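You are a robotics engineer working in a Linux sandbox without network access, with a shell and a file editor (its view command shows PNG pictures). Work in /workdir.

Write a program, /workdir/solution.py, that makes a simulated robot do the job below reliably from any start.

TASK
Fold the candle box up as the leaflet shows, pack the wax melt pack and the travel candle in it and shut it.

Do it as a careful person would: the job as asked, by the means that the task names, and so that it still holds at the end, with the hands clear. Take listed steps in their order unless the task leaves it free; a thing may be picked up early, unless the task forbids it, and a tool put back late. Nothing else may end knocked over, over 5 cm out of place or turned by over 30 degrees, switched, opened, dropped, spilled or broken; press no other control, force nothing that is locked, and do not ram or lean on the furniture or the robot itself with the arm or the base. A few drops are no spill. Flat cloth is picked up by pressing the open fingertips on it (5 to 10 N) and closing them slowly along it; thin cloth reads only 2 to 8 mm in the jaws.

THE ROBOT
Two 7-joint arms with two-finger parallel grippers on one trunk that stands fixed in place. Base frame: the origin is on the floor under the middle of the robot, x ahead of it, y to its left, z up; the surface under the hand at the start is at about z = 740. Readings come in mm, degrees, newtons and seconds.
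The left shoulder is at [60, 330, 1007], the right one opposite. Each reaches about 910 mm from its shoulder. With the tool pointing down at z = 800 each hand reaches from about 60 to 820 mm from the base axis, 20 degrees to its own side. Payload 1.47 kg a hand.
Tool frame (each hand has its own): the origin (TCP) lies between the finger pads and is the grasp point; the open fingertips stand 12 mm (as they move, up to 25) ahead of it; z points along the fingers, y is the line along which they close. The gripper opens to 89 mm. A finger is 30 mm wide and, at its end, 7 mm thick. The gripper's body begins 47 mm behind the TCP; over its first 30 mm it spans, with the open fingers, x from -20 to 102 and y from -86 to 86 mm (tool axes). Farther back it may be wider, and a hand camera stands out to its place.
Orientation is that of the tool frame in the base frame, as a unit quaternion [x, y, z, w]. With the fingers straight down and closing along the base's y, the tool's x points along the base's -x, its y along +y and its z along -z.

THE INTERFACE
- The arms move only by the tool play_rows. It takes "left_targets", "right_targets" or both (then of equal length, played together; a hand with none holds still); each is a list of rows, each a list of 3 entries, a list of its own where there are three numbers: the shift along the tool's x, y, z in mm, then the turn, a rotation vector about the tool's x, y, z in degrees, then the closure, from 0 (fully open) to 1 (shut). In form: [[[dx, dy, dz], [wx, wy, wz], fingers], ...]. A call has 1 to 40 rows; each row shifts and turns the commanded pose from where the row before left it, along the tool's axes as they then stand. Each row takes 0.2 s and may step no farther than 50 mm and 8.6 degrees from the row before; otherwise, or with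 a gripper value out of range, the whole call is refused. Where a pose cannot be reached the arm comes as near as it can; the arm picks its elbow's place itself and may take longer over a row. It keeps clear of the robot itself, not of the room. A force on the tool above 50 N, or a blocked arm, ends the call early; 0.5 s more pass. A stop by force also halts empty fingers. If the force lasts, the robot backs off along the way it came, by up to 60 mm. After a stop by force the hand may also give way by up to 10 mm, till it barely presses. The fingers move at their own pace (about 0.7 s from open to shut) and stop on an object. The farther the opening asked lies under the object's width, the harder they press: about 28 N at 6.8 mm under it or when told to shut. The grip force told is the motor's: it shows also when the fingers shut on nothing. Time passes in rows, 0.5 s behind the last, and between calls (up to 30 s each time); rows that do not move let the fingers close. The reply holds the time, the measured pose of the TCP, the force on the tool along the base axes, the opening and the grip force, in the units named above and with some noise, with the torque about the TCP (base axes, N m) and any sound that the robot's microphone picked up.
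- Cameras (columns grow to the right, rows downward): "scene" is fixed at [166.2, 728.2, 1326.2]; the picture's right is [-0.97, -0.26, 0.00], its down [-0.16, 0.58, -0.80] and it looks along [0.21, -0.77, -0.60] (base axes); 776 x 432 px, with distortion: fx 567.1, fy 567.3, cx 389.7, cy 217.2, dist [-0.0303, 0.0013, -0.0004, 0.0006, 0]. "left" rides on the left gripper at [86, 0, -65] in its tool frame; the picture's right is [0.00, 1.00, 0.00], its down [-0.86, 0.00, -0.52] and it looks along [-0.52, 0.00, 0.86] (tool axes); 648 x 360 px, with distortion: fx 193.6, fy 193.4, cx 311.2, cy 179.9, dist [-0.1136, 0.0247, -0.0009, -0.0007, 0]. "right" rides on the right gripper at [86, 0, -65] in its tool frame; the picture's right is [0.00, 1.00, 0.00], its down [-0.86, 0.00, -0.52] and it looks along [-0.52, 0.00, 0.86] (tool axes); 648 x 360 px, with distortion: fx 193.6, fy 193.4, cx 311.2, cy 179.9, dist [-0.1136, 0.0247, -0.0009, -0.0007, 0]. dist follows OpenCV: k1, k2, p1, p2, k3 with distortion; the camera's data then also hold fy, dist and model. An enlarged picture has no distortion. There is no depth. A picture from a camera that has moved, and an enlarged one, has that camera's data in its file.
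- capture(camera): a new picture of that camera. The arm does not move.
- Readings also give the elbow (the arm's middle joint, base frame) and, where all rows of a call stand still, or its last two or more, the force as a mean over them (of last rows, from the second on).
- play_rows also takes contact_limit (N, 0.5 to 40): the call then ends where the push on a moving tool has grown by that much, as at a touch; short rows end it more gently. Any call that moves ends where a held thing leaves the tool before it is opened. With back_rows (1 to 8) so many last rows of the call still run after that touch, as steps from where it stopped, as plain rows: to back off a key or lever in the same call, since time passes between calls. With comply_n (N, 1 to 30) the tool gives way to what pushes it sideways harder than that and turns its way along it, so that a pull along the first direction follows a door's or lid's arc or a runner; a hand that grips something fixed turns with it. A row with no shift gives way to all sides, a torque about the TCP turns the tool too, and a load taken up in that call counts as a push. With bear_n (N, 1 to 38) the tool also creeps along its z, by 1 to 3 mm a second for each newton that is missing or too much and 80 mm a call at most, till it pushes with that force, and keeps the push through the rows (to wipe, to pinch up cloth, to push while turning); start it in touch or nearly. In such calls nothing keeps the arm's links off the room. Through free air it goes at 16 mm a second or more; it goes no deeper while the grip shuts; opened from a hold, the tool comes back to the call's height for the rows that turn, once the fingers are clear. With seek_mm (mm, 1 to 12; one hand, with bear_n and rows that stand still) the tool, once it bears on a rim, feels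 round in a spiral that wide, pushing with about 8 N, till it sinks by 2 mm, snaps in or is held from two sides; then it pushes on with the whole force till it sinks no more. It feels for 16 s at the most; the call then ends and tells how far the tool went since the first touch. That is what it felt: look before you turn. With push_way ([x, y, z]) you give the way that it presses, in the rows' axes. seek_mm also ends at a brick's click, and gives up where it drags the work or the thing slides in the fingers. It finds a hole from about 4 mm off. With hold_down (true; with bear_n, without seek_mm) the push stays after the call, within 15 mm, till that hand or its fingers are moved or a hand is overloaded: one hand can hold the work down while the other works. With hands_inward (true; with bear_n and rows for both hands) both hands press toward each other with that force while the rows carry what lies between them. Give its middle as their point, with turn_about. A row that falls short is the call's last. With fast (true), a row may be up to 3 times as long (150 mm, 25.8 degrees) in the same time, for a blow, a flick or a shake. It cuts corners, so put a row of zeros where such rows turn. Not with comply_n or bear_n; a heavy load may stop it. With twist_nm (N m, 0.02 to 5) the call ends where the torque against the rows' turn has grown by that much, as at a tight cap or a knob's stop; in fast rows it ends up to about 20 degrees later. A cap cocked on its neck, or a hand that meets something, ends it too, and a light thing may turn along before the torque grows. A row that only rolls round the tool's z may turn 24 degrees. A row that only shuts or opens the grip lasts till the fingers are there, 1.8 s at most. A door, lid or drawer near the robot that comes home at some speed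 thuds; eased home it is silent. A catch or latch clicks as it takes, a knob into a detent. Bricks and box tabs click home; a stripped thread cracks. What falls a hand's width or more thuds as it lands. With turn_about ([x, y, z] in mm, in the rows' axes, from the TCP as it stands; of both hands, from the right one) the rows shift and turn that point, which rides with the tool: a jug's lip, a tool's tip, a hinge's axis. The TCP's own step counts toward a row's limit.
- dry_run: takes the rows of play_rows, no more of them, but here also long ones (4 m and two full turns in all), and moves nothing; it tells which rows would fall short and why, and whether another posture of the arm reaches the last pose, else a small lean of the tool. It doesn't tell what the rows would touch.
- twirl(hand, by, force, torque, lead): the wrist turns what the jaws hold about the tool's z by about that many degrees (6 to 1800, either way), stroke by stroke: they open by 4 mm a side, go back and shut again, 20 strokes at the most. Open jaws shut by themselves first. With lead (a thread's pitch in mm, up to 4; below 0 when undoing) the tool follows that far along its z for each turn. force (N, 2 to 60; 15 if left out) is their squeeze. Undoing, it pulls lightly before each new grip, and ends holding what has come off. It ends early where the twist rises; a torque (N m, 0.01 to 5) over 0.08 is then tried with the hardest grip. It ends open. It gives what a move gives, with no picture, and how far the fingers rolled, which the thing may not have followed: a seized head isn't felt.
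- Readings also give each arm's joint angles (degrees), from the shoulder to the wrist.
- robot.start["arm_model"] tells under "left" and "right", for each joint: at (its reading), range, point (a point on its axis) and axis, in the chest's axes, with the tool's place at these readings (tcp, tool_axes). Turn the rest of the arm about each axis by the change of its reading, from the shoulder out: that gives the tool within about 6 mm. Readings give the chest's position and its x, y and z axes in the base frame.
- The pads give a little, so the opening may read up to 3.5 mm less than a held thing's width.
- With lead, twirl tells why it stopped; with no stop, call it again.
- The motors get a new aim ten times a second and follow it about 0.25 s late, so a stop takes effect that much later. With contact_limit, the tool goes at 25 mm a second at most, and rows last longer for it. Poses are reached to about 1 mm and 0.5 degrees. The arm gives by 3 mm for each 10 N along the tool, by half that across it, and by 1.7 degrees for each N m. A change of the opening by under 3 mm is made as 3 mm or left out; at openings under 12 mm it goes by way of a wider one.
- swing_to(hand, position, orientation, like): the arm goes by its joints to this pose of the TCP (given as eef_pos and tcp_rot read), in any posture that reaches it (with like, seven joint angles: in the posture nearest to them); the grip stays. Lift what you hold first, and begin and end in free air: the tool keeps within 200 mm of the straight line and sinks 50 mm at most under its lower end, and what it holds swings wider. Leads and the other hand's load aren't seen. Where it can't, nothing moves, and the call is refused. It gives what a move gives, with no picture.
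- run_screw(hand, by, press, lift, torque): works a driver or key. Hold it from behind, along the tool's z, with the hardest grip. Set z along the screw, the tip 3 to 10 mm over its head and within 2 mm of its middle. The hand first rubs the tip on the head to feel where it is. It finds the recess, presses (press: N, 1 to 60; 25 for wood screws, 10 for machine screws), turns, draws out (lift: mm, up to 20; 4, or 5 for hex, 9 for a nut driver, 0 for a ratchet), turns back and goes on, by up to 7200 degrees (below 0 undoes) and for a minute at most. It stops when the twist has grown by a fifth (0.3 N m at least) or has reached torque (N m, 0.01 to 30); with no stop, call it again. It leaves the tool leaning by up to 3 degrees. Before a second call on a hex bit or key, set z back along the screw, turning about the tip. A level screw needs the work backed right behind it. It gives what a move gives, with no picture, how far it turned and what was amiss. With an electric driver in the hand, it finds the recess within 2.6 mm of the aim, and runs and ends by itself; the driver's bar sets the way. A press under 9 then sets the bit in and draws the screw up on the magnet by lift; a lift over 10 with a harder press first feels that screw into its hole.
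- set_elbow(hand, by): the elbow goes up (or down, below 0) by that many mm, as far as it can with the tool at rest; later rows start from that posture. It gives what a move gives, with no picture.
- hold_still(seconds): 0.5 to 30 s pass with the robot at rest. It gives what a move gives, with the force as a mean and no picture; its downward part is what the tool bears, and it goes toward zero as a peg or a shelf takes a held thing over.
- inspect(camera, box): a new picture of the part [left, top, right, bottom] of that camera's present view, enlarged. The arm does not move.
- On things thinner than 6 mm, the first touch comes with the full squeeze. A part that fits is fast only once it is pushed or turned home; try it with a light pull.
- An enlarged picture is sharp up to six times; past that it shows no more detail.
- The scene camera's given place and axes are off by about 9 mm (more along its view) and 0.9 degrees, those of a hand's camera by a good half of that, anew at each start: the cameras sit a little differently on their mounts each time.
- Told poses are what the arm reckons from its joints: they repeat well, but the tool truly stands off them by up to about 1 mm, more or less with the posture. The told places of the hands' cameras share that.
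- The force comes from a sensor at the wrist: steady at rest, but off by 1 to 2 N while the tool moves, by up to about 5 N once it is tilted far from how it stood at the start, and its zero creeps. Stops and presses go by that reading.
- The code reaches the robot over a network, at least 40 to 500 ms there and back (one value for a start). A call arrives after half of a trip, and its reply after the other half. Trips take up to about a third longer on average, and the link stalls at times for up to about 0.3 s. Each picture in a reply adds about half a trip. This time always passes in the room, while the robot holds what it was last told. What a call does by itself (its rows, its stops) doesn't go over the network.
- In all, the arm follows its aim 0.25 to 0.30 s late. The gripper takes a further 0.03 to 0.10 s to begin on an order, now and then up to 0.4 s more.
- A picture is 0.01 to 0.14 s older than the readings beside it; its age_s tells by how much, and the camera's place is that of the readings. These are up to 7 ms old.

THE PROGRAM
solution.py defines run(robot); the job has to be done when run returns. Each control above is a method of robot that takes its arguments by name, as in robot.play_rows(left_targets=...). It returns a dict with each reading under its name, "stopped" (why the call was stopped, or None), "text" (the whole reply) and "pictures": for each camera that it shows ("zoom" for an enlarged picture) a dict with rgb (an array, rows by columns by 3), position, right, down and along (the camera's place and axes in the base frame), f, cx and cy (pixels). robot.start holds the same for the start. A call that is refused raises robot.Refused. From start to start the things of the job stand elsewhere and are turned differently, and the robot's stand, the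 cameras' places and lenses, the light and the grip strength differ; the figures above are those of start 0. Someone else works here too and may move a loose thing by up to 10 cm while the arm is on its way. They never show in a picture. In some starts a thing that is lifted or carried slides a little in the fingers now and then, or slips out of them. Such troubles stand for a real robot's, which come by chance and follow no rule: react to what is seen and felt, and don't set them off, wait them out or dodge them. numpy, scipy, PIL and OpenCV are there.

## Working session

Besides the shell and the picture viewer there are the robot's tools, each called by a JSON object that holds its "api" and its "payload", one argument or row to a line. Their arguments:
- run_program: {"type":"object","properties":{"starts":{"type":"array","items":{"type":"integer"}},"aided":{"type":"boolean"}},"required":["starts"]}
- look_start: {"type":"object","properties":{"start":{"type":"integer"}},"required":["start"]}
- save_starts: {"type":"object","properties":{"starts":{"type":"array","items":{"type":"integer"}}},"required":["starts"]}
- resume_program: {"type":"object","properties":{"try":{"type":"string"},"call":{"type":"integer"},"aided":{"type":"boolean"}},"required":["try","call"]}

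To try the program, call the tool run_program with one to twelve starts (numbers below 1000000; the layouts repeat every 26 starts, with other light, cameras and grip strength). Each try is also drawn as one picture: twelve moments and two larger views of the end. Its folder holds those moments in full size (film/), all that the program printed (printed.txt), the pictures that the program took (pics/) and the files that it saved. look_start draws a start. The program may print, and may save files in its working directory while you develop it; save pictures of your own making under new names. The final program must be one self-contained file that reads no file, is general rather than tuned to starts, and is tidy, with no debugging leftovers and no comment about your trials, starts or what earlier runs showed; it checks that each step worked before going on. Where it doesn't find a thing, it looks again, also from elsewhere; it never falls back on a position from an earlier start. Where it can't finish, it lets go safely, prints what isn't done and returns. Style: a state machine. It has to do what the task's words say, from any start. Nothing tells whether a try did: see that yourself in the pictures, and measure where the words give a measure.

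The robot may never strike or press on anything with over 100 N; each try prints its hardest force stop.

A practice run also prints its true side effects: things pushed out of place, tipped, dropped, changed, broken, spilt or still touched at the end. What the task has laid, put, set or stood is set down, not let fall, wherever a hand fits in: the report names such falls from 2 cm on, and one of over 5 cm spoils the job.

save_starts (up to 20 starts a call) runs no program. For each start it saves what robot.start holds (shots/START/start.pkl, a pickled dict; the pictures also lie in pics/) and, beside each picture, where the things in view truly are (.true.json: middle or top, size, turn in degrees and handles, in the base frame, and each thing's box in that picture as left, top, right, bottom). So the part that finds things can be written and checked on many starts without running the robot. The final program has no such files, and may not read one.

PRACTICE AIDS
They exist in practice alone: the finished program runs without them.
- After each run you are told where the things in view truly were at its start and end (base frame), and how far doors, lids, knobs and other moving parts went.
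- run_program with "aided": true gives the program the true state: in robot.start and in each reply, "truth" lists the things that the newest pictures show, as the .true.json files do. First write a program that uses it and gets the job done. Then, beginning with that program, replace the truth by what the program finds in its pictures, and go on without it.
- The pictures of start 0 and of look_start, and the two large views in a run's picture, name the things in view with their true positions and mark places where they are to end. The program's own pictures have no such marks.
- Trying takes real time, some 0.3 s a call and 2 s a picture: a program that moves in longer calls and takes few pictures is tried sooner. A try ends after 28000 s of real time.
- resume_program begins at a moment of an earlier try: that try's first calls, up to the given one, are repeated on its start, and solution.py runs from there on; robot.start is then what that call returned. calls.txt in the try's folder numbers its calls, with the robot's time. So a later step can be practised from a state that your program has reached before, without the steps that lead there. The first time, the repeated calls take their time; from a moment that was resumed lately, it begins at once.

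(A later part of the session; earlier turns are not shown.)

{"api": "run_program", "payload": {
  "starts": [225,226,227,228,229,230,231,232,234,235,237,247]
}}

```text
start 225: the program ran to its end; ended at 676 s after 331 calls; force stops 0; side effects: none; picture: runs/083_start225/film.png
truly, at the start (base frame, mm): candle box middle [496.0, 76.0, 741.0], turned 166.0 degrees; wax melt pack middle [678.0, -72.0, 752.0], turned 152.0 degrees; candle box inside top [496.0, 74.0, 743.0], turned 166.0 degrees; travel candle middle [679.0, 178.0, 754.0], turned -119.0 degrees; candle box right front ear middle [431.0, 180.0, 741.0], turned to -0.0 degrees (shut 90.0, open 0.0); candle box inner wall middle [528.0, 201.0, 741.0], turned to 0.0 degrees (shut 90.0, open 0.0); candle box wall top middle [522.0, 179.0, 741.0], turned to 0.0 degrees (shut 90.0, open 0.0); candle box front wall middle [517.0, 157.0, 741.0], turned to -0.0 degrees (shut 90.0, open 0.0); candle box right side middle [410.0, 97.0, 741.0], turned to 0.0 degrees (shut 90.0, open 0.0); yellow t-shirt middle [490.0, 436.0, 768.0], its own corners (two of the hem, then the upper outer ends) [[427.0, 454.0, 742.0], [456.0, 367.0, 742.0], [486.0, 340.0, 741.0], [446.0, 518.0, 741.0]], the middle of its top edge [590.0, 415.0, 742.0], 20% lying open; candle box right lid wing middle [379.0, -65.0, 741.0], turned to 0.0 degrees (shut 90.0, open 0.0); candle box left front ear middle [603.0, 136.0, 741.0], turned to -0.0 degrees (shut 90.0, open 0.0); candle box lid middle [456.0, -82.0, 741.0], turned to -0.0 degrees (shut 90.0, open 0.0); candle box lid flap middle [438.0, -153.0, 741.0], turned to 0.0 degrees (shut 90.0, open 0.0); candle box right back ear middle [390.0, 17.0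, 741.0], turned to 0.0 degrees (shut 90.0, open 0.0); candle box back wall middle [476.0, -5.0, 741.0], turned to -0.0 degrees (shut 90.0, open 0.0)
truly, at the end (base frame, mm): candle box middle [486.0, 112.0, 741.0], turned -179.0 degrees; candle box inside top [486.0, 110.0, 743.0], turned -179.0 degrees; candle box wall top middle [485.0, 173.0, 781.0], turned to 86.4 degrees (shut 90.0, open 0.0); candle box lid flap middle [485.0, 164.0, 763.0], turned to 85.1 degrees (shut 90.0, open 0.0); candle box inner wall middle [485.0, 169.0, 762.0], turned to 92.5 degrees (shut 90.0, open 0.0); candle box front wall middle [485.0, 176.0, 761.0], turned to 89.2 degrees (shut 90.0, open 0.0); candle box lid middle [486.0, 104.0, 779.0], turned to 94.2 degrees (shut 90.0, open 0.0); candle box right lid wing middle [421.0, 106.0, 765.0], turned to 87.0 degrees (shut 90.0, open 0.0); candle box right side middle [416.0, 110.0, 761.0], turned to 89.2 degrees (shut 90.0, open 0.0); candle box left lid wing middle [551.0, 108.0, 765.0], turned to 86.9 degrees (shut 90.0, open 0.0); candle box left side middle [555.0, 113.0, 761.0], turned to 89.2 degrees (shut 90.0, open 0.0); candle box back wall middle [487.0, 46.0, 761.0], turned to 86.8 degrees (shut 90.0, open 0.0); candle box left back ear middle [534.0, 51.0, 761.0], turned to 89.2 degrees (shut 90.0, open 0.0); yellow t-shirt middle [490.0, 436.0, 768.0], its own corners (two of the hem, then the upper outer ends) [[427.0, 454.0, 742.0], [456.0, 367.0, 742.0], [486.0, 340.0, 741.0], [446.0, 518.0, 741.0]], the middle of its top edge [590.0, 415.0, 742.0], 20% lying open; box leaflet middle [847.0, 23.0, 873.0], turned -89.0 degrees; towel middle [519.0, -261.0, 759.0], its own corners [[425.0, -264.0, 741.0], [509.0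, -305.0, 741.0], [643.0, -282.0, 741.0], [590.0, -256.0, 772.0]], 20% lying open
truly, parts that move: candle box right front ear turns from 90 (shut) to 0 (open) degrees: -0 at the start, -0 to 143 on the way, 89.5 at the end; candle box inner wall turns from 90 (shut) to 0 (open) degrees: 0 at the start, 0 to 121.1 on the way, 92.5 at the end; candle box wall top turns from 90 (shut) to 0 (open) degrees: 0 at the start, -0.1 to 87.7 on the way, 86.4 at the end; candle box front wall turns from 90 (shut) to 0 (open) degrees: -0 at the start, -1.2 to 91.6 on the way, 89.2 at the end; candle box right side turns from 90 (shut) to 0 (open) degrees: 0 at the start, 0 to 122.6 on the way, 89.2 at the end; candle box right lid wing turns from 90 (shut) to 0 (open) degrees: 0 at the start, 0 to 101.6 on the way, 87 at the end; candle box left front ear turns from 90 (shut) to 0 (open) degrees: -0 at the start, -0 to 141.6 on the way, 89.5 at the end; candle box lid turns from 90 (shut) to 0 (open) degrees: -0 at the start, -0.8 to 94.2 on the way, 94.2 at the end
The box is folded, packed and shut.

start 226: the program ran to its end; ended at 673 s after 339 calls; force stops 0; side effects: none; picture: runs/083_start226/film.png
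truly, at the start (base frame, mm): candle box middle [400.0, 144.0, 741.0], turned 157.0 degrees; wax melt pack middle [542.0, -49.0, 752.0], turned 14.0 degrees; candle box inside top [399.0, 143.0, 743.0], turned 157.0 degrees; travel candle middle [568.0, 205.0, 754.0], turned -63.0 degrees; candle box left lid wing middle [407.0, -38.0, 741.0], turned to 0.0 degrees (shut 90.0, open 0.0); candle box lid flap middle [307.0, -73.0, 741.0], turned to 0.0 degrees (shut 90.0, open 0.0); candle box lid middle [336.0, -5.0, 741.0], turned to -0.0 degrees (shut 90.0, open 0.0); candle box left back ear middle [448.0, 33.0, 741.0], turned to 0.0 degrees (shut 90.0, open 0.0); candle box right front ear middle [352.0, 257.0, 741.0], turned to -0.0 degrees (shut 90.0, open 0.0); candle box back wall middle [367.0, 67.0, 741.0], turned to -0.0 degrees (shut 90.0, open 0.0); candle box front wall middle [433.0, 221.0, 741.0], turned to -0.0 degrees (shut 90.0, open 0.0); candle box wall top middle [441.0, 242.0, 741.0], turned to -0.0 degrees (shut 90.0, open 0.0); candle box inner wall middle [450.0, 263.0, 741.0], turned to 0.0 degrees (shut 90.0, open 0.0); candle box right lid wing middle [262.0, 24.0, 741.0], turned to 0.0 degrees (shut 90.0, open 0.0); towel middle [419.0, -261.0, 759.0], its own corners [[325.0, -264.0, 741.0], [409.0, -305.0, 741.0], [543.0, -282.0, 741.0], [490.0, -256.0, 772.0]], 20% lying open; candle box right side middle [318.0, 179.0, 741.0], turned to 0.0 degrees (shut 90.0, open 0.0)
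truly, at the end (base frame, mm): candle box middle [485.0, 107.0, 741.0], turned -179.0 degrees; candle box inside top [485.0, 106.0, 743.0], turned -179.0 degrees; candle box wall top middle [484.0, 168.0, 781.0], turned to 85.9 degrees (shut 90.0, open 0.0); candle box lid flap middle [484.0, 160.0, 764.0], turned to 85.3 degrees (shut 90.0, open 0.0); candle box inner wall middle [484.0, 165.0, 762.0], turned to 93.0 degrees (shut 90.0, open 0.0); candle box front wall middle [484.0, 172.0, 761.0], turned to 89.2 degrees (shut 90.0, open 0.0); candle box lid middle [485.0, 100.0, 780.0], turned to 94.0 degrees (shut 90.0, open 0.0); candle box right lid wing middle [420.0, 102.0, 765.0], turned to 86.9 degrees (shut 90.0, open 0.0); candle box right side middle [415.0, 106.0, 761.0], turned to 89.1 degrees (shut 90.0, open 0.0); candle box left lid wing middle [550.0, 103.0, 765.0], turned to 86.9 degrees (shut 90.0, open 0.0); candle box left side middle [554.0, 108.0, 761.0], turned to 89.1 degrees (shut 90.0, open 0.0); candle box back wall middle [486.0, 42.0, 761.0], turned to 86.8 degrees (shut 90.0, open 0.0); candle box left back ear middle [533.0, 47.0, 761.0], turned to 89.2 degrees (shut 90.0, open 0.0); box leaflet middle [750.0, 21.0, 873.0], turned -90.0 degrees; yellow t-shirt middle [390.0, 436.0, 768.0], its own corners (two of the hem, then the upper outer ends) [[327.0, 454.0, 742.0], [356.0, 367.0, 742.0], [386.0, 340.0, 741.0], [346.0, 518.0, 741.0]], the middle of its top edge [490.0, 415.0, 742.0], 20% lying open; towel middle [419.0, -261.0, 759.0], its own corners [[325.0, -264.0, 741.0], [409.0, -305.0, 741.0], [543.0, -282.0, 741.0], [490.0, -256.0, 772.0]], 20% lying open
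truly, parts that move: candle box left lid wing turns from 90 (shut) to 0 (open) degrees: 0 at the start, -0.6 to 94.8 on the way, 86.9 at the end; candle box lid flap turns from 90 (shut) to 0 (open) degrees: 0 at the start, -0.1 to 109.2 on the way, 85.3 at the end; candle box lid turns from 90 (shut) to 0 (open) degrees: -0 at the start, -1.9 to 94 on the way, 94 at the end; candle box left back ear turns from 90 (shut) to 0 (open) degrees: 0 at the start, 0 to 142.1 on the way, 89.2 at the end; candle box right front ear turns from 90 (shut) to 0 (open) degrees: -0 at the start, -0.1 to 143.3 on the way, 89.5 at the end; candle box back wall turns from 90 (shut) to 0 (open) degrees: -0 at the start, -0.9 to 90.7 on the way, 86.8 at the end; candle box front wall turns from 90 (shut) to 0 (open) degrees: -0 at the start, -2.2 to 91.6 on the way, 89.2 at the end; candle box wall top turns from 90 (shut) to 0 (open) degrees: -0 at the start, -0.1 to 87.2 on the way, 85.9 at the end
The box is folded, packed and shut.

start 227: the program ran to its end; ended at 542 s after 305 calls; force stops 0; side effects: travel candle was let fall 3 cm into its place; picture: runs/083_start227/film.png
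truly, at the start (base frame, mm): candle box middle [326.0, 112.0, 741.0], turned -146.0 degrees; wax melt pack middle [523.0, -121.0, 752.0], turned -86.0 degrees; candle box inside top [327.0, 111.0, 743.0], turned -146.0 degrees; travel candle middle [533.0, 144.0, 754.0], turned -88.0 degrees; yellow t-shirt middle [340.0, 386.0, 768.0], its own corners (two of the hem, then the upper outer ends) [[277.0, 404.0, 742.0], [306.0, 317.0, 742.0], [336.0, 290.0, 741.0], [296.0, 468.0, 741.0]], the middle of its top edge [440.0, 365.0, 742.0], 20% lying open; candle box left front ear middle [352.0, 232.0, 741.0], turned to -0.0 degrees (shut 90.0, open 0.0); candle box left side middle [399.0, 162.0, 741.0], turned to -0.0 degrees (shut 90.0, open 0.0); folded yellow t-shirt middle [620.0, 377.0, 771.0], turned -89.0 degrees; candle box front wall middle [279.0, 182.0, 741.0], turned to -0.0 degrees (shut 90.0, open 0.0); candle box left back ear middle [445.0, 92.0, 741.0], turned to 0.0 degrees (shut 90.0, open 0.0); candle box wall top middle [266.0, 201.0, 741.0], turned to 0.0 degrees (shut 90.0, open 0.0); candle box inner wall middle [254.0, 220.0, 741.0], turned to 0.0 degrees (shut 90.0, open 0.0); candle box right lid wing middle [352.0, -68.0, 741.0], turned to 0.0 degrees (shut 90.0, open 0.0); folded yellow t-shirt middle [630.0, 381.0, 750.0], turned -91.0 degrees; candle box lid middle [416.0, -23.0, 741.0], turned to -0.0 degrees (shut 90.0, open 0.0); candle box lid flap middle [457.0, -84.0, 741.0], turned to 0.0 degrees (shut 90.0, open 0.0)
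truly, at the end (base frame, mm): candle box middle [370.0, 57.0, 741.0], turned -180.0 degrees; wax melt pack middle [396.0, 52.0, 755.0], turned 1.0 degrees; candle box inside top [370.0, 55.0, 743.0], turned -180.0 degrees; travel candle middle [341.0, 64.0, 770.0], turned -89.0 degrees; candle box lid flap middle [371.0, -112.0, 870.0], turned to 54.4 degrees (shut 90.0, open 0.0); candle box lid middle [371.0, -75.0, 813.0], turned to 0.5 degrees (shut 90.0, open 0.0); candle box left lid wing middle [445.0, -68.0, 822.0], turned to 46.6 degrees (shut 90.0, open 0.0); candle box right lid wing middle [297.0, -69.0, 822.0], turned to 48.3 degrees (shut 90.0, open 0.0); box leaflet middle [693.0, 10.0, 873.0], turned -89.0 degrees; candle box wall top middle [370.0, 118.0, 781.0], turned to 79.0 degrees (shut 90.0, open 0.0); candle box left side middle [440.0, 58.0, 761.0], turned to 88.5 degrees (shut 90.0, open 0.0); candle box inner wall middle [370.0, 114.0, 763.0], turned to 99.8 degrees (shut 90.0, open 0.0); candle box front wall middle [370.0, 121.0, 761.0], turned to 89.4 degrees (shut 90.0, open 0.0); towel middle [369.0, -311.0, 759.0], its own corners [[275.0, -314.0, 741.0], [359.0, -355.0, 741.0], [493.0, -332.0, 741.0], [440.0, -306.0, 772.0]], 20% lying open; candle box left back ear middle [418.0, -5.0, 761.0], turned to 84.5 degrees (shut 90.0, open 0.0); candle box back wall middle [371.0, -21.0, 756.0], turned to 46.2 degrees (shut 90.0, open 0.0)
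truly, parts that move: candle box left front ear turns from 90 (shut) to 0 (open) degrees: -0 at the start, -0.1 to 141.8 on the way, 89.5 at the end; candle box left side turns from 90 (shut) to 0 (open) degrees: -0 at the start, -0 to 129.3 on the way, 88.5 at the end; candle box front wall turns from 90 (shut) to 0 (open) degrees: -0 at the start, -0.3 to 91.4 on the way, 89.4 at the end; candle box left back ear turns from 90 (shut) to 0 (open) degrees: 0 at the start, -0.1 to 141.9 on the way, 84.5 at the end; candle box wall top turns from 90 (shut) to 0 (open) degrees: 0 at the start, 0 to 83.4 on the way, 79 at the end; candle box inner wall turns from 90 (shut) to 0 (open) degrees: 0 at the start, 0 to 120.8 on the way, 99.8 at the end; candle box right lid wing turns from 90 (shut) to 0 (open) degrees: 0 at the start, -0.2 to 96.1 on the way, 48.3 at the end; candle box lid turns from 90 (shut) to 0 (open) degrees: -0 at the start, -1.1 to 10.9 on the way, 0.5 at the end
pack_candle: the travel candle slipped out.
pack_candle: the travel candle was not found.
pack_candle: the travel candle was not found.
pack_candle: the travel candle was not found.
Not done: pack candle and the steps after it.

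start 228: the program ran to its end; ended at 653 s after 348 calls; force stops 0; side effects: none; picture: runs/083_start228/film.png
truly, at the start (base frame, mm): candle box middle [422.0, 12.0, 741.0], turned 5.0 degrees; wax melt pack middle [611.0, -189.0, 752.0], turned -74.0 degrees; candle box inside top [422.0, 14.0, 743.0], turned 5.0 degrees; travel candle middle [589.0, 127.0, 754.0], turned -82.0 degrees; candle box inner wall middle [434.0, -117.0, 741.0], turned to 0.0 degrees (shut 90.0, open 0.0); candle box wall top middle [432.0, -94.0, 741.0], turned to -0.0 degrees (shut 90.0, open 0.0); candle box front wall middle [430.0, -72.0, 741.0], turned to -0.0 degrees (shut 90.0, open 0.0); candle box right front ear middle [518.0, -64.0, 741.0], turned to -0.0 degrees (shut 90.0, open 0.0); towel middle [469.0, -311.0, 759.0], its own corners [[376.0, -314.0, 741.0], [459.0, -355.0, 741.0], [593.0, -332.0, 741.0], [540.0, -306.0, 772.0]], 20% lying open; candle box left front ear middle [342.0, -81.0, 741.0], turned to -0.0 degrees (shut 90.0, open 0.0); candle box right side middle [510.0, 20.0, 741.0], turned to 0.0 degrees (shut 90.0, open 0.0); candle box left side middle [334.0, 4.0, 741.0], turned to -0.0 degrees (shut 90.0, open 0.0); candle box lid middle [407.0, 173.0, 741.0], turned to 0.0 degrees (shut 90.0, open 0.0); candle box right lid wing middle [485.0, 183.0, 741.0], turned to 0.0 degrees (shut 90.0, open 0.0); candle box lid flap middle [400.0, 247.0, 741.0], turned to 0.0 degrees (shut 90.0, open 0.0); candle box back wall middle [414.0, 95.0, 741.0], turned to -0.0 degrees (shut 90.0, open 0.0)
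truly, at the end (base frame, mm): candle box middle [481.0, -16.0, 741.0], turned -1.0 degrees; candle box inside top [481.0, -14.0, 743.0], turned -1.0 degrees; candle box wall top middle [480.0, -77.0, 781.0], turned to 86.2 degrees (shut 90.0, open 0.0); candle box lid flap middle [481.0, -69.0, 764.0], turned to 85.3 degrees (shut 90.0, open 0.0); candle box inner wall middle [480.0, -73.0, 762.0], turned to 92.7 degrees (shut 90.0, open 0.0); candle box front wall middle [480.0, -80.0, 761.0], turned to 89.2 degrees (shut 90.0, open 0.0); candle box lid middle [481.0, -9.0, 780.0], turned to 93.9 degrees (shut 90.0, open 0.0); candle box left lid wing middle [416.0, -10.0, 765.0], turned to 86.9 degrees (shut 90.0, open 0.0); candle box left side middle [412.0, -15.0, 761.0], turned to 89.1 degrees (shut 90.0, open 0.0); candle box right lid wing middle [546.0, -12.0, 765.0], turned to 86.9 degrees (shut 90.0, open 0.0); candle box right side middle [550.0, -17.0, 761.0], turned to 89.1 degrees (shut 90.0, open 0.0); candle box back wall middle [482.0, 49.0, 761.0], turned to 86.8 degrees (shut 90.0, open 0.0); candle box right back ear middle [529.0, 45.0, 761.0], turned to 89.2 degrees (shut 90.0, open 0.0); towel middle [469.0, -311.0, 759.0], its own corners [[376.0, -314.0, 741.0], [459.0, -355.0, 741.0], [593.0, -332.0, 741.0], [540.0, -306.0, 772.0]], 20% lying open; box leaflet middle [795.0, -3.0, 873.0], turned -91.0 degrees; yellow t-shirt middle [440.0, 386.0, 768.0], its own corners (two of the hem, then the upper outer ends) [[377.0, 404.0, 742.0], [406.0, 317.0, 742.0], [436.0, 290.0, 741.0], [396.0, 468.0, 741.0]], the middle of its top edge [540.0, 365.0, 742.0], 20% lying open
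truly, parts that move: candle box inner wall turns from 90 (shut) to 0 (open) degrees: 0 at the start, 0 to 120.9 on the way, 92.7 at the end; candle box wall top turns from 90 (shut) to 0 (open) degrees: -0 at the start, -0.1 to 88 on the way, 86.2 at the end; candle box front wall turns from 90 (shut) to 0 (open) degrees: -0 at the start, -1.3 to 91.6 on the way, 89.2 at the end; candle box right front ear turns from 90 (shut) to 0 (open) degrees: -0 at the start, -0 to 142 on the way, 89.5 at the end; candle box left front ear turns from 90 (shut) to 0 (open) degrees: -0 at the start, -0.1 to 141.5 on the way, 89.5 at the end; candle box right side turns from 90 (shut) to 0 (open) degrees: 0 at the start, 0 to 128.3 on the way, 89.1 at the end; candle box left side turns from 90 (shut) to 0 (open) degrees: -0 at the start, -0 to 127.7 on the way, 89.1 at the end; candle box lid turns from 90 (shut) to 0 (open) degrees: 0 at the start, -0.7 to 93.9 on the way, 93.9 at the end
The box is folded, packed and shut.

start 229: the program ran to its end; ended at 661 s after 333 calls; force stops 0; side effects: none; picture: runs/083_start229/film.png
truly, at the start (base frame, mm): candle box middle [457.0, 13.0, 741.0], turned 164.0 degrees; wax melt pack middle [615.0, -222.0, 752.0], turned -176.0 degrees; candle box inside top [457.0, 12.0, 743.0], turned 164.0 degrees; travel candle middle [610.0, 94.0, 754.0], turned -99.0 degrees; candle box right front ear middle [396.0, 120.0, 741.0], turned to -0.0 degrees (shut 90.0, open 0.0); candle box inner wall middle [494.0, 137.0, 741.0], turned to 0.0 degrees (shut 90.0, open 0.0); candle box wall top middle [487.0, 116.0, 741.0], turned to 0.0 degrees (shut 90.0, open 0.0); candle box front wall middle [481.0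, 94.0, 741.0], turned to -0.0 degrees (shut 90.0, open 0.0); yellow t-shirt middle [440.0, 336.0, 768.0], its own corners (two of the hem, then the upper outer ends) [[377.0, 354.0, 742.0], [406.0, 267.0, 742.0], [436.0, 240.0, 741.0], [396.0, 418.0, 741.0]], the middle of its top edge [540.0, 315.0, 742.0], 20% lying open; candle box right side middle [372.0, 38.0, 741.0], turned to 0.0 degrees (shut 90.0, open 0.0); candle box lid flap middle [391.0, -213.0, 741.0], turned to 0.0 degrees (shut 90.0, open 0.0); candle box lid middle [412.0, -142.0, 741.0], turned to -0.0 degrees (shut 90.0, open 0.0); candle box left lid wing middle [487.0, -167.0, 741.0], turned to 0.0 degrees (shut 90.0, open 0.0); candle box left front ear middle [566.0, 70.0, 741.0], turned to -0.0 degrees (shut 90.0, open 0.0); candle box right lid wing middle [335.0, -123.0, 741.0], turned to 0.0 degrees (shut 90.0, open 0.0); candle box back wall middle [434.0, -67.0, 741.0], turned to -0.0 degrees (shut 90.0, open 0.0)
truly, at the end (base frame, mm): candle box middle [485.0, 6.0, 741.0], turned 180.0 degrees; candle box inside top [485.0, 4.0, 743.0], turned 180.0 degrees; candle box wall top middle [485.0, 67.0, 781.0], turned to 86.0 degrees (shut 90.0, open 0.0); candle box lid flap middle [485.0, 58.0, 763.0], turned to 85.0 degrees (shut 90.0, open 0.0); candle box inner wall middle [485.0, 63.0, 762.0], turned to 93.0 degrees (shut 90.0, open 0.0); candle box front wall middle [485.0, 70.0, 761.0], turned to 89.2 degrees (shut 90.0, open 0.0); candle box lid middle [485.0, -1.0, 779.0], turned to 94.3 degrees (shut 90.0, open 0.0); candle box right lid wing middle [419.0, 1.0, 765.0], turned to 87.0 degrees (shut 90.0, open 0.0); candle box right side middle [416.0, 6.0, 761.0], turned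 to 89.2 degrees (shut 90.0, open 0.0); candle box left lid wing middle [550.0, 0.0, 765.0], turned to 86.9 degrees (shut 90.0, open 0.0); candle box left side middle [554.0, 5.0, 761.0], turned to 89.2 degrees (shut 90.0, open 0.0); candle box back wall middle [484.0, -60.0, 761.0], turned to 86.8 degrees (shut 90.0, open 0.0); candle box left back ear middle [531.0, -56.0, 761.0], turned to 89.2 degrees (shut 90.0, open 0.0); box leaflet middle [786.0, -37.0, 873.0], turned -92.0 degrees; yellow t-shirt middle [440.0, 336.0, 768.0], its own corners (two of the hem, then the upper outer ends) [[377.0, 354.0, 742.0], [406.0, 267.0, 742.0], [436.0, 240.0, 741.0], [396.0, 418.0, 741.0]], the middle of its top edge [540.0, 315.0, 742.0], 21% lying open; towel middle [469.0, -361.0, 759.0], its own corners [[376.0, -364.0, 741.0], [459.0, -405.0, 741.0], [593.0, -382.0, 741.0], [540.0, -356.0, 772.0]], 20% lying open
truly, parts that move: candle box right front ear turns from 90 (shut) to 0 (open) degrees: -0 at the start, -0.1 to 142.2 on the way, 89.5 at the end; candle box inner wall turns from 90 (shut) to 0 (open) degrees: 0 at the start, 0 to 120.6 on the way, 93 at the end; candle box wall top turns from 90 (shut) to 0 (open) degrees: 0 at the start, -0.1 to 87.6 on the way, 86 at the end; candle box front wall turns from 90 (shut) to 0 (open) degrees: -0 at the start, -1.1 to 91.6 on the way, 89.2 at the end; candle box right side turns from 90 (shut) to 0 (open) degrees: 0 at the start, 0 to 127.9 on the way, 89.2 at the end; candle box lid flap turns from 90 (shut) to 0 (open) degrees: 0 at the start, 0 to 108.9 on the way, 85 at the end; candle box lid turns from 90 (shut) to 0 (open) degrees: -0 at the start, -3.4 to 94.3 on the way, 94.3 at the end; candle box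 left lid wing turns from 90 (shut) to 0 (open) degrees: 0 at the start, 0 to 95.1 on the way, 86.9 at the end
The box is folded, packed and shut.

start 230: the program ran to its end; ended at 806 s after 345 calls; force stops 0; side effects: none; picture: runs/083_start230/film.png
truly, at the start (base frame, mm): candle box middle [498.0, 96.0, 741.0], turned 147.0 degrees; wax melt pack middle [613.0, -71.0, 752.0], turned 13.0 degrees; candle box inside top [497.0, 94.0, 743.0], turned 147.0 degrees; travel candle middle [621.0, 241.0, 754.0], turned -96.0 degrees; candle box left lid wing middle [473.0, -85.0, 741.0], turned to 0.0 degrees (shut 90.0, open 0.0); candle box lid flap middle [368.0, -102.0, 741.0], turned to 0.0 degrees (shut 90.0, open 0.0); candle box lid middle [409.0, -40.0, 741.0], turned to 0.0 degrees (shut 90.0, open 0.0); towel middle [469.0, -261.0, 759.0], its own corners [[375.0, -264.0, 741.0], [459.0, -305.0, 741.0], [593.0, -282.0, 741.0], [540.0, -256.0, 772.0]], 20% lying open; candle box left back ear middle [526.0, -22.0, 741.0], turned to 0.0 degrees (shut 90.0, open 0.0); candle box back wall middle [452.0, 26.0, 741.0], turned to -0.0 degrees (shut 90.0, open 0.0); candle box right lid wing middle [342.0, 1.0, 741.0], turned to 0.0 degrees (shut 90.0, open 0.0); candle box right back ear middle [379.0, 75.0, 741.0], turned to 0.0 degrees (shut 90.0, open 0.0); candle box left side middle [572.0, 47.0, 741.0], turned to -0.0 degrees (shut 90.0, open 0.0); yellow t-shirt middle [440.0, 436.0, 768.0], its own corners (two of the hem, then the upper outer ends) [[377.0, 454.0, 742.0], [406.0, 367.0, 742.0], [436.0, 340.0, 741.0], [396.0, 518.0, 741.0]], the middle of its top edge [540.0, 415.0, 742.0], 20% lying open; candle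 box right front ear middle [471.0, 215.0, 741.0], turned to -0.0 degrees (shut 90.0, open 0.0); candle box right side middle [424.0, 144.0, 741.0], turned to 0.0 degrees (shut 90.0, open 0.0)
truly, at the end (base frame, mm): candle box middle [485.0, 107.0, 741.0], turned 180.0 degrees; candle box inside top [485.0, 105.0, 743.0], turned 180.0 degrees; candle box wall top middle [485.0, 168.0, 781.0], turned to 86.2 degrees (shut 90.0, open 0.0); candle box lid flap middle [485.0, 159.0, 765.0], turned to 85.6 degrees (shut 90.0, open 0.0); candle box inner wall middle [485.0, 164.0, 762.0], turned to 92.7 degrees (shut 90.0, open 0.0); candle box front wall middle [485.0, 171.0, 761.0], turned to 89.2 degrees (shut 90.0, open 0.0); candle box lid middle [485.0, 100.0, 780.0], turned to 93.6 degrees (shut 90.0, open 0.0); candle box right lid wing middle [419.0, 102.0, 766.0], turned to 86.9 degrees (shut 90.0, open 0.0); candle box right side middle [415.0, 107.0, 761.0], turned to 89.0 degrees (shut 90.0, open 0.0); candle box left lid wing middle [550.0, 102.0, 766.0], turned to 86.9 degrees (shut 90.0, open 0.0); candle box left side middle [554.0, 106.0, 761.0], turned to 89.0 degrees (shut 90.0, open 0.0); candle box back wall middle [484.0, 42.0, 761.0], turned to 86.7 degrees (shut 90.0, open 0.0); candle box left back ear middle [531.0, 46.0, 761.0], turned to 89.2 degrees (shut 90.0, open 0.0); box leaflet middle [779.0, 55.0, 873.0], turned -87.0 degrees; yellow t-shirt middle [440.0, 436.0, 768.0], its own corners (two of the hem, then the upper outer ends) [[377.0, 454.0, 742.0], [406.0, 367.0, 742.0], [436.0, 340.0, 741.0], [396.0, 518.0, 741.0]], the middle of its top edge [540.0, 415.0, 742.0], 20% lying open; towel middle [469.0, -261.0, 759.0], its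 own corners [[375.0, -264.0, 741.0], [459.0, -305.0, 741.0], [593.0, -282.0, 741.0], [540.0, -256.0, 772.0]], 20% lying open
truly, parts that move: candle box left lid wing turns from 90 (shut) to 0 (open) degrees: 0 at the start, -0.5 to 95.4 on the way, 86.9 at the end; candle box lid flap turns from 90 (shut) to 0 (open) degrees: 0 at the start, -0.4 to 108.5 on the way, 85.6 at the end; candle box lid turns from 90 (shut) to 0 (open) degrees: 0 at the start, -1.3 to 93.6 on the way, 93.6 at the end; candle box left back ear turns from 90 (shut) to 0 (open) degrees: 0 at the start, -0.2 to 141.7 on the way, 89.2 at the end; candle box back wall turns from 90 (shut) to 0 (open) degrees: -0 at the start, -0.5 to 90.7 on the way, 86.7 at the end; candle box right lid wing turns from 90 (shut) to 0 (open) degrees: 0 at the start, -0.2 to 98.6 on the way, 86.9 at the end; candle box right back ear turns from 90 (shut) to 0 (open) degrees: 0 at the start, -0.1 to 142.8 on the way, 89.2 at the end; candle box left side turns from 90 (shut) to 0 (open) degrees: -0 at the start, -0 to 124.7 on the way, 89 at the end
fold_front_ears: a pose was out of reach.
The box is folded, packed and shut.

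start 231: the program ran to its end; ended at 708 s after 357 calls; force stops 0; side effects: none; picture: runs/083_start231/film.png
truly, at the start (base frame, mm): candle box middle [359.0, 74.0, 741.0], turned 172.0 degrees; wax melt pack middle [555.0, -207.0, 752.0], turned 23.0 degrees; candle box inside top [359.0, 73.0, 743.0], turned 172.0 degrees; travel candle middle [558.0, 89.0, 754.0], turned -87.0 degrees; yellow t-shirt middle [390.0, 336.0, 768.0], its own corners (two of the hem, then the upper outer ends) [[327.0, 354.0, 742.0], [356.0, 267.0, 742.0], [386.0, 240.0, 741.0], [346.0, 418.0, 741.0]], the middle of its top edge [490.0, 315.0, 742.0], 21% lying open; candle box inner wall middle [377.0, 202.0, 741.0], turned to 0.0 degrees (shut 90.0, open 0.0); candle box wall top middle [374.0, 180.0, 741.0], turned to -0.0 degrees (shut 90.0, open 0.0); candle box front wall middle [371.0, 157.0, 741.0], turned to -0.0 degrees (shut 90.0, open 0.0); candle box left lid wing middle [414.0, -100.0, 741.0], turned to 0.0 degrees (shut 90.0, open 0.0); candle box left front ear middle [459.0, 146.0, 741.0], turned to -0.0 degrees (shut 90.0, open 0.0); candle box lid flap middle [326.0, -160.0, 741.0], turned to 0.0 degrees (shut 90.0, open 0.0); candle box right front ear middle [284.0, 171.0, 741.0], turned to -0.0 degrees (shut 90.0, open 0.0); candle box lid middle [337.0, -86.0, 741.0], turned to 0.0 degrees (shut 90.0, open 0.0); towel middle [419.0, -361.0, 759.0], its own corners [[326.0, -364.0, 741.0], [409.0, -405.0, 741.0], [543.0, -382.0, 741.0], [490.0, -356.0, 772.0]], 20% lying open; candle box left side middle [447.0, 62.0, 741.0], turned to -0.0 degrees (shut 90.0, open 0.0); candle box left back ear middle [435.0, -20.0, 741.0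], turned to 0.0 degrees (shut 90.0, open 0.0)
truly, at the end (base frame, mm): candle box middle [483.0, 12.0, 741.0], turned -179.0 degrees; candle box inside top [483.0, 10.0, 743.0], turned -179.0 degrees; candle box wall top middle [482.0, 73.0, 781.0], turned to 85.7 degrees (shut 90.0, open 0.0); candle box lid flap middle [482.0, 64.0, 764.0], turned to 85.6 degrees (shut 90.0, open 0.0); candle box inner wall middle [482.0, 69.0, 762.0], turned to 93.2 degrees (shut 90.0, open 0.0); candle box front wall middle [482.0, 76.0, 761.0], turned to 89.2 degrees (shut 90.0, open 0.0); candle box lid middle [483.0, 4.0, 780.0], turned to 93.7 degrees (shut 90.0, open 0.0); candle box right lid wing middle [418.0, 6.0, 766.0], turned to 86.9 degrees (shut 90.0, open 0.0); candle box right side middle [414.0, 11.0, 761.0], turned to 89.0 degrees (shut 90.0, open 0.0); candle box left lid wing middle [549.0, 8.0, 766.0], turned to 86.9 degrees (shut 90.0, open 0.0); candle box left side middle [553.0, 13.0, 761.0], turned to 89.0 degrees (shut 90.0, open 0.0); candle box back wall middle [484.0, -54.0, 761.0], turned to 86.7 degrees (shut 90.0, open 0.0); candle box left back ear middle [531.0, -49.0, 761.0], turned to 89.2 degrees (shut 90.0, open 0.0); box leaflet middle [732.0, -32.0, 873.0], turned -87.0 degrees; yellow t-shirt middle [390.0, 336.0, 768.0], its own corners (two of the hem, then the upper outer ends) [[327.0, 354.0, 742.0], [356.0, 267.0, 742.0], [386.0, 240.0, 741.0], [346.0, 418.0, 741.0]], the middle of its top edge [490.0, 315.0, 742.0], 20% lying open; towel middle [419.0, -361.0, 759.0], its own corners [[326.0, -364.0, 741.0], [409.0, -405.0, 741.0], [543.0, -382.0, 741.0], [490.0, -356.0, 772.0]], 20% lying open
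truly, parts that move: candle box inner wall turns from 90 (shut) to 0 (open) degrees: 0 at the start, 0 to 120.9 on the way, 93.2 at the end; candle box wall top turns from 90 (shut) to 0 (open) degrees: -0 at the start, -0.1 to 87.3 on the way, 85.7 at the end; candle box front wall turns from 90 (shut) to 0 (open) degrees: -0 at the start, -1.1 to 91.7 on the way, 89.2 at the end; candle box left lid wing turns from 90 (shut) to 0 (open) degrees: 0 at the start, -0.4 to 95.6 on the way, 86.9 at the end; candle box left front ear turns from 90 (shut) to 0 (open) degrees: -0 at the start, -0 to 141.9 on the way, 89.5 at the end; candle box lid flap turns from 90 (shut) to 0 (open) degrees: 0 at the start, -0.1 to 109.1 on the way, 85.6 at the end; candle box right front ear turns from 90 (shut) to 0 (open) degrees: -0 at the start, -0.2 to 142.1 on the way, 89.5 at the end; candle box lid turns from 90 (shut) to 0 (open) degrees: 0 at the start, 0 to 93.7 on the way, 93.7 at the end
pack_wax: the wax melt pack has moved.
The box is folded, packed and shut.

start 232: the program ran to its end; ended at 783 s after 328 calls; force stops 0; side effects: none; picture: runs/083_start232/film.png
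truly, at the start (base frame, mm): candle box middle [554.0, 69.0, 741.0], turned 148.0 degrees; wax melt pack middle [642.0, -103.0, 752.0], turned -30.0 degrees; candle box inside top [553.0, 68.0, 743.0], turned 148.0 degrees; travel candle middle [676.0, 212.0, 754.0], turned -79.0 degrees; candle box lid flap middle [429.0, -131.0, 741.0], turned to 0.0 degrees (shut 90.0, open 0.0); candle box right lid wing middle [400.0, -29.0, 741.0], turned to 0.0 degrees (shut 90.0, open 0.0); candle box lid middle [468.0, -68.0, 741.0], turned to -0.0 degrees (shut 90.0, open 0.0); candle box left lid wing middle [534.0, -112.0, 741.0], turned to 0.0 degrees (shut 90.0, open 0.0); candle box right back ear middle [435.0, 46.0, 741.0], turned to 0.0 degrees (shut 90.0, open 0.0); candle box back wall middle [510.0, -2.0, 741.0], turned to -0.0 degrees (shut 90.0, open 0.0); yellow t-shirt middle [490.0, 436.0, 768.0], its own corners (two of the hem, then the upper outer ends) [[427.0, 454.0, 742.0], [456.0, 367.0, 742.0], [486.0, 340.0, 741.0], [446.0, 518.0, 741.0]], the middle of its top edge [590.0, 415.0, 742.0], 20% lying open; towel middle [519.0, -261.0, 759.0], its own corners [[426.0, -264.0, 741.0], [509.0, -305.0, 741.0], [643.0, -282.0, 741.0], [590.0, -256.0, 772.0]], 20% lying open; candle box left back ear middle [585.0, -48.0, 741.0], turned to 0.0 degrees (shut 90.0, open 0.0); candle box right side middle [479.0, 116.0, 741.0], turned to 0.0 degrees (shut 90.0, open 0.0); candle box left side middle [629.0, 23.0, 741.0], turned to -0.0 degrees (shut 90.0, open 0.0)
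truly, at the end (base frame, mm): candle box middle [483.0, 96.0, 741.0], turned -178.0 degrees; candle box inside top [483.0, 95.0, 743.0], turned -178.0 degrees; candle box wall top middle [481.0, 157.0, 781.0], turned to 86.1 degrees (shut 90.0, open 0.0); candle box lid flap middle [482.0, 149.0, 763.0], turned to 85.4 degrees (shut 90.0, open 0.0); candle box inner wall middle [482.0, 153.0, 762.0], turned to 92.8 degrees (shut 90.0, open 0.0); candle box front wall middle [481.0, 161.0, 761.0], turned to 89.2 degrees (shut 90.0, open 0.0); candle box lid middle [484.0, 89.0, 779.0], turned to 94.0 degrees (shut 90.0, open 0.0); candle box right lid wing middle [418.0, 90.0, 765.0], turned to 86.9 degrees (shut 90.0, open 0.0); candle box right side middle [414.0, 94.0, 761.0], turned to 89.2 degrees (shut 90.0, open 0.0); candle box left lid wing middle [549.0, 94.0, 765.0], turned to 86.9 degrees (shut 90.0, open 0.0); candle box left side middle [553.0, 98.0, 761.0], turned to 89.2 degrees (shut 90.0, open 0.0); candle box back wall middle [485.0, 31.0, 761.0], turned to 87.0 degrees (shut 90.0, open 0.0); candle box left back ear middle [532.0, 37.0, 761.0], turned to 89.2 degrees (shut 90.0, open 0.0); towel middle [519.0, -261.0, 759.0], its own corners [[426.0, -264.0, 741.0], [509.0, -305.0, 741.0], [643.0, -282.0, 741.0], [590.0, -256.0, 772.0]], 20% lying open; yellow t-shirt middle [490.0, 436.0, 768.0], its own corners (two of the hem, then the upper outer ends) [[427.0, 454.0, 742.0], [456.0, 367.0, 742.0], [486.0, 340.0, 741.0], [446.0, 518.0, 741.0]], the middle of its top edge [590.0, 415.0, 742.0], 20% lying open; box leaflet middle [845.0, 47.0, 873.0], turned -90.0 degrees
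truly, parts that move: candle box lid flap turns from 90 (shut) to 0 (open) degrees: 0 at the start, 0 to 108.4 on the way, 85.4 at the end; candle box right lid wing turns from 90 (shut) to 0 (open) degrees: 0 at the start, 0 to 98.1 on the way, 86.9 at the end; candle box lid turns from 90 (shut) to 0 (open) degrees: -0 at the start, -2.5 to 94 on the way, 94 at the end; candle box left lid wing turns from 90 (shut) to 0 (open) degrees: 0 at the start, -0.6 to 95.7 on the way, 86.9 at the end; candle box right back ear turns from 90 (shut) to 0 (open) degrees: 0 at the start, 0 to 142.9 on the way, 89.2 at the end; candle box back wall turns from 90 (shut) to 0 (open) degrees: -0 at the start, -0.9 to 90.7 on the way, 87 at the end; candle box left back ear turns from 90 (shut) to 0 (open) degrees: 0 at the start, -0.4 to 141.6 on the way, 89.2 at the end; candle box right side turns from 90 (shut) to 0 (open) degrees: 0 at the start, 0 to 127.8 on the way, 89.2 at the end
The box is folded, packed and shut.

start 234: the program ran to its end; ended at 688 s after 367 calls; force stops 0; side effects: none; picture: runs/083_start234/film.png
truly, at the start (base frame, mm): candle box middle [325.0, 135.0, 741.0], turned -172.0 degrees; wax melt pack middle [508.0, -74.0, 752.0], turned -130.0 degrees; candle box inside top [325.0, 134.0, 743.0], turned -172.0 degrees; travel candle middle [535.0, 172.0, 754.0], turned -81.0 degrees; folded yellow t-shirt middle [620.0, 428.0, 771.0], turned -89.0 degrees; folded yellow t-shirt middle [630.0, 432.0, 750.0], turned -91.0 degrees; yellow t-shirt middle [340.0, 436.0, 768.0], its own corners (two of the hem, then the upper outer ends) [[277.0, 454.0, 742.0], [306.0, 367.0, 742.0], [336.0, 340.0, 741.0], [296.0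, 518.0, 741.0]], the middle of its top edge [440.0, 415.0, 742.0], 20% lying open; candle box left lid wing middle [426.0, -17.0, 741.0], turned to 0.0 degrees (shut 90.0, open 0.0); candle box lid flap middle [358.0, -99.0, 741.0], turned to 0.0 degrees (shut 90.0, open 0.0); candle box lid middle [347.0, -25.0, 741.0], turned to -0.0 degrees (shut 90.0, open 0.0); candle box left front ear middle [401.0, 232.0, 741.0], turned to -0.0 degrees (shut 90.0, open 0.0); candle box left back ear middle [424.0, 65.0, 741.0], turned to 0.0 degrees (shut 90.0, open 0.0); candle box back wall middle [337.0, 52.0, 741.0], turned to -0.0 degrees (shut 90.0, open 0.0); box leaflet middle [688.0, 72.0, 873.0], turned -91.0 degrees; towel middle [369.0, -261.0, 759.0], its own corners [[276.0, -264.0, 741.0], [359.0, -305.0, 741.0], [493.0, -282.0, 741.0], [440.0, -256.0, 772.0]], 20% lying open; candle box inner wall middle [307.0, 263.0, 741.0], turned to 0.0 degrees (shut 90.0, open 0.0)
truly, at the end (base frame, mm): candle box middle [460.0, 111.0, 741.0], turned -179.0 degrees; candle box inside top [460.0, 109.0, 743.0], turned -179.0 degrees; candle box wall top middle [459.0, 172.0, 781.0], turned to 85.2 degrees (shut 90.0, open 0.0); candle box lid flap middle [459.0, 164.0, 764.0], turned to 85.4 degrees (shut 90.0, open 0.0); candle box inner wall middle [459.0, 168.0, 762.0], turned to 93.7 degrees (shut 90.0, open 0.0); candle box front wall middle [459.0, 175.0, 761.0], turned to 89.2 degrees (shut 90.0, open 0.0); candle box lid middle [460.0, 104.0, 780.0], turned to 93.9 degrees (shut 90.0, open 0.0); candle box right lid wing middle [395.0, 105.0, 766.0], turned to 86.9 degrees (shut 90.0, open 0.0); candle box right side middle [390.0, 110.0, 761.0], turned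 to 89.1 degrees (shut 90.0, open 0.0); candle box left lid wing middle [525.0, 107.0, 766.0], turned to 86.9 degrees (shut 90.0, open 0.0); candle box left side middle [529.0, 112.0, 761.0], turned to 89.1 degrees (shut 90.0, open 0.0); candle box back wall middle [461.0, 46.0, 761.0], turned to 86.8 degrees (shut 90.0, open 0.0); candle box left back ear middle [507.0, 50.0, 761.0], turned to 89.2 degrees (shut 90.0, open 0.0); box leaflet middle [688.0, 72.0, 873.0], turned -91.0 degrees; yellow t-shirt middle [340.0, 436.0, 768.0], its own corners (two of the hem, then the upper outer ends) [[277.0, 454.0, 742.0], [306.0, 367.0, 742.0], [336.0, 340.0, 741.0], [296.0, 518.0, 741.0]], the middle of its top edge [440.0, 415.0, 742.0], 20% lying open; folded yellow t-shirt middle [620.0, 428.0, 771.0], turned -89.0 degrees
truly, parts that move: candle box left lid wing turns from 90 (shut) to 0 (open) degrees: 0 at the start, -0.2 to 95.9 on the way, 86.9 at the end; candle box lid flap turns from 90 (shut) to 0 (open) degrees: 0 at the start, -0.2 to 108.4 on the way, 85.4 at the end; candle box lid turns from 90 (shut) to 0 (open) degrees: -0 at the start, -1 to 93.9 on the way, 93.9 at the end; candle box left front ear turns from 90 (shut) to 0 (open) degrees: -0 at the start, -0.5 to 141.1 on the way, 89.5 at the end; candle box left back ear turns from 90 (shut) to 0 (open) degrees: 0 at the start, 0 to 141.6 on the way, 89.2 at the end; candle box back wall turns from 90 (shut) to 0 (open) degrees: -0 at the start, -0.9 to 90.7 on the way, 86.8 at the end; candle box inner wall turns from 90 (shut) to 0 (open) degrees: 0 at the start, 0 to 121.2 on the way, 93.7 at the end; candle box right lid wing turns from 90 (shut) to 0 (open) degrees: 0 at the start, 0 to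 95.8 on the way, 86.9 at the end
pack_wax: the wax melt pack has moved.
The box is folded, packed and shut.

start 235: the program ran to its end; ended at 767 s after 338 calls; force stops 0; side effects: none; picture: runs/083_start235/film.png
truly, at the start (base frame, mm): candle box middle [428.0, 170.0, 741.0], turned 177.0 degrees; wax melt pack middle [539.0, -69.0, 752.0], turned -20.0 degrees; candle box inside top [428.0, 168.0, 743.0], turned 177.0 degrees; travel candle middle [565.0, 193.0, 754.0], turned -109.0 degrees; candle box lid flap middle [417.0, -66.0, 741.0], turned to 0.0 degrees (shut 90.0, open 0.0); candle box left lid wing middle [499.0, 1.0, 741.0], turned to 0.0 degrees (shut 90.0, open 0.0); candle box lid middle [420.0, 8.0, 741.0], turned to -0.0 degrees (shut 90.0, open 0.0); candle box right lid wing middle [341.0, 9.0, 741.0], turned to 0.0 degrees (shut 90.0, open 0.0); candle box back wall middle [424.0, 86.0, 741.0], turned to -0.0 degrees (shut 90.0, open 0.0); candle box left back ear middle [512.0, 83.0, 741.0], turned to 0.0 degrees (shut 90.0, open 0.0); candle box right back ear middle [336.0, 91.0, 741.0], turned to 0.0 degrees (shut 90.0, open 0.0); towel middle [419.0, -261.0, 759.0], its own corners [[326.0, -264.0, 741.0], [409.0, -305.0, 741.0], [543.0, -282.0, 741.0], [490.0, -256.0, 772.0]], 20% lying open; candle box left side middle [517.0, 166.0, 741.0], turned to -0.0 degrees (shut 90.0, open 0.0); box leaflet middle [730.0, 80.0, 873.0], turned -91.0 degrees; candle box front wall middle [432.0, 254.0, 741.0], turned to -0.0 degrees (shut 90.0, open 0.0); candle box wall top middle [433.0, 276.0, 741.0], turned to 0.0 degrees (shut 90.0, open 0.0)
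truly, at the end (base frame, mm): candle box middle [484.0, 109.0, 741.0], turned -179.0 degrees; candle box inside top [484.0, 108.0, 743.0], turned -179.0 degrees; candle box wall top middle [484.0, 170.0, 781.0], turned to 85.9 degrees (shut 90.0, open 0.0); candle box lid flap middle [484.0, 162.0, 763.0], turned to 85.2 degrees (shut 90.0, open 0.0); candle box inner wall middle [484.0, 167.0, 762.0], turned to 93.1 degrees (shut 90.0, open 0.0); candle box front wall middle [483.0, 174.0, 761.0], turned to 89.2 degrees (shut 90.0, open 0.0); candle box lid middle [485.0, 102.0, 779.0], turned to 94.1 degrees (shut 90.0, open 0.0); candle box right lid wing middle [419.0, 104.0, 765.0], turned to 87.0 degrees (shut 90.0, open 0.0); candle box right side middle [415.0, 108.0, 761.0], turned to 89.2 degrees (shut 90.0, open 0.0); candle box left lid wing middle [550.0, 106.0, 765.0], turned to 86.9 degrees (shut 90.0, open 0.0); candle box left side middle [554.0, 110.0, 761.0], turned to 89.2 degrees (shut 90.0, open 0.0); candle box back wall middle [485.0, 44.0, 761.0], turned to 86.8 degrees (shut 90.0, open 0.0); candle box left back ear middle [532.0, 49.0, 761.0], turned to 89.3 degrees (shut 90.0, open 0.0); box leaflet middle [730.0, 80.0, 873.0], turned -91.0 degrees; yellow t-shirt middle [390.0, 436.0, 768.0], its own corners (two of the hem, then the upper outer ends) [[327.0, 454.0, 742.0], [356.0, 367.0, 742.0], [386.0, 340.0, 741.0], [346.0, 518.0, 741.0]], the middle of its top edge [490.0, 415.0, 742.0], 20% lying open; towel middle [419.0, -261.0, 759.0], its own corners [[326.0, -264.0, 741.0], [409.0, -305.0, 741.0], [543.0, -282.0, 741.0], [490.0, -256.0, 772.0]], 20% lying open
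truly, parts that move: candle box lid flap turns from 90 (shut) to 0 (open) degrees: 0 at the start, -0.1 to 109.6 on the way, 85.2 at the end; candle box left lid wing turns from 90 (shut) to 0 (open) degrees: 0 at the start, 0 to 94.9 on the way, 86.9 at the end; candle box lid turns from 90 (shut) to 0 (open) degrees: -0 at the start, -1.1 to 94.1 on the way, 94.1 at the end; candle box right lid wing turns from 90 (shut) to 0 (open) degrees: 0 at the start, 0 to 98.6 on the way, 87 at the end; candle box back wall turns from 90 (shut) to 0 (open) degrees: -0 at the start, -0.9 to 90.7 on the way, 86.8 at the end; candle box left back ear turns from 90 (shut) to 0 (open) degrees: 0 at the start, -0.3 to 141.4 on the way, 89.3 at the end; candle box right back ear turns from 90 (shut) to 0 (open) degrees: 0 at the start, 0 to 142.6 on the way, 89.3 at the end; candle box left side turns from 90 (shut) to 0 (open) degrees: -0 at the start, -0 to 129.4 on the way, 89.2 at the end
The box is folded, packed and shut.

start 237: the program ran to its end; ended at 769 s after 349 calls; force stops 0; side effects: none; picture: runs/083_start237/film.png
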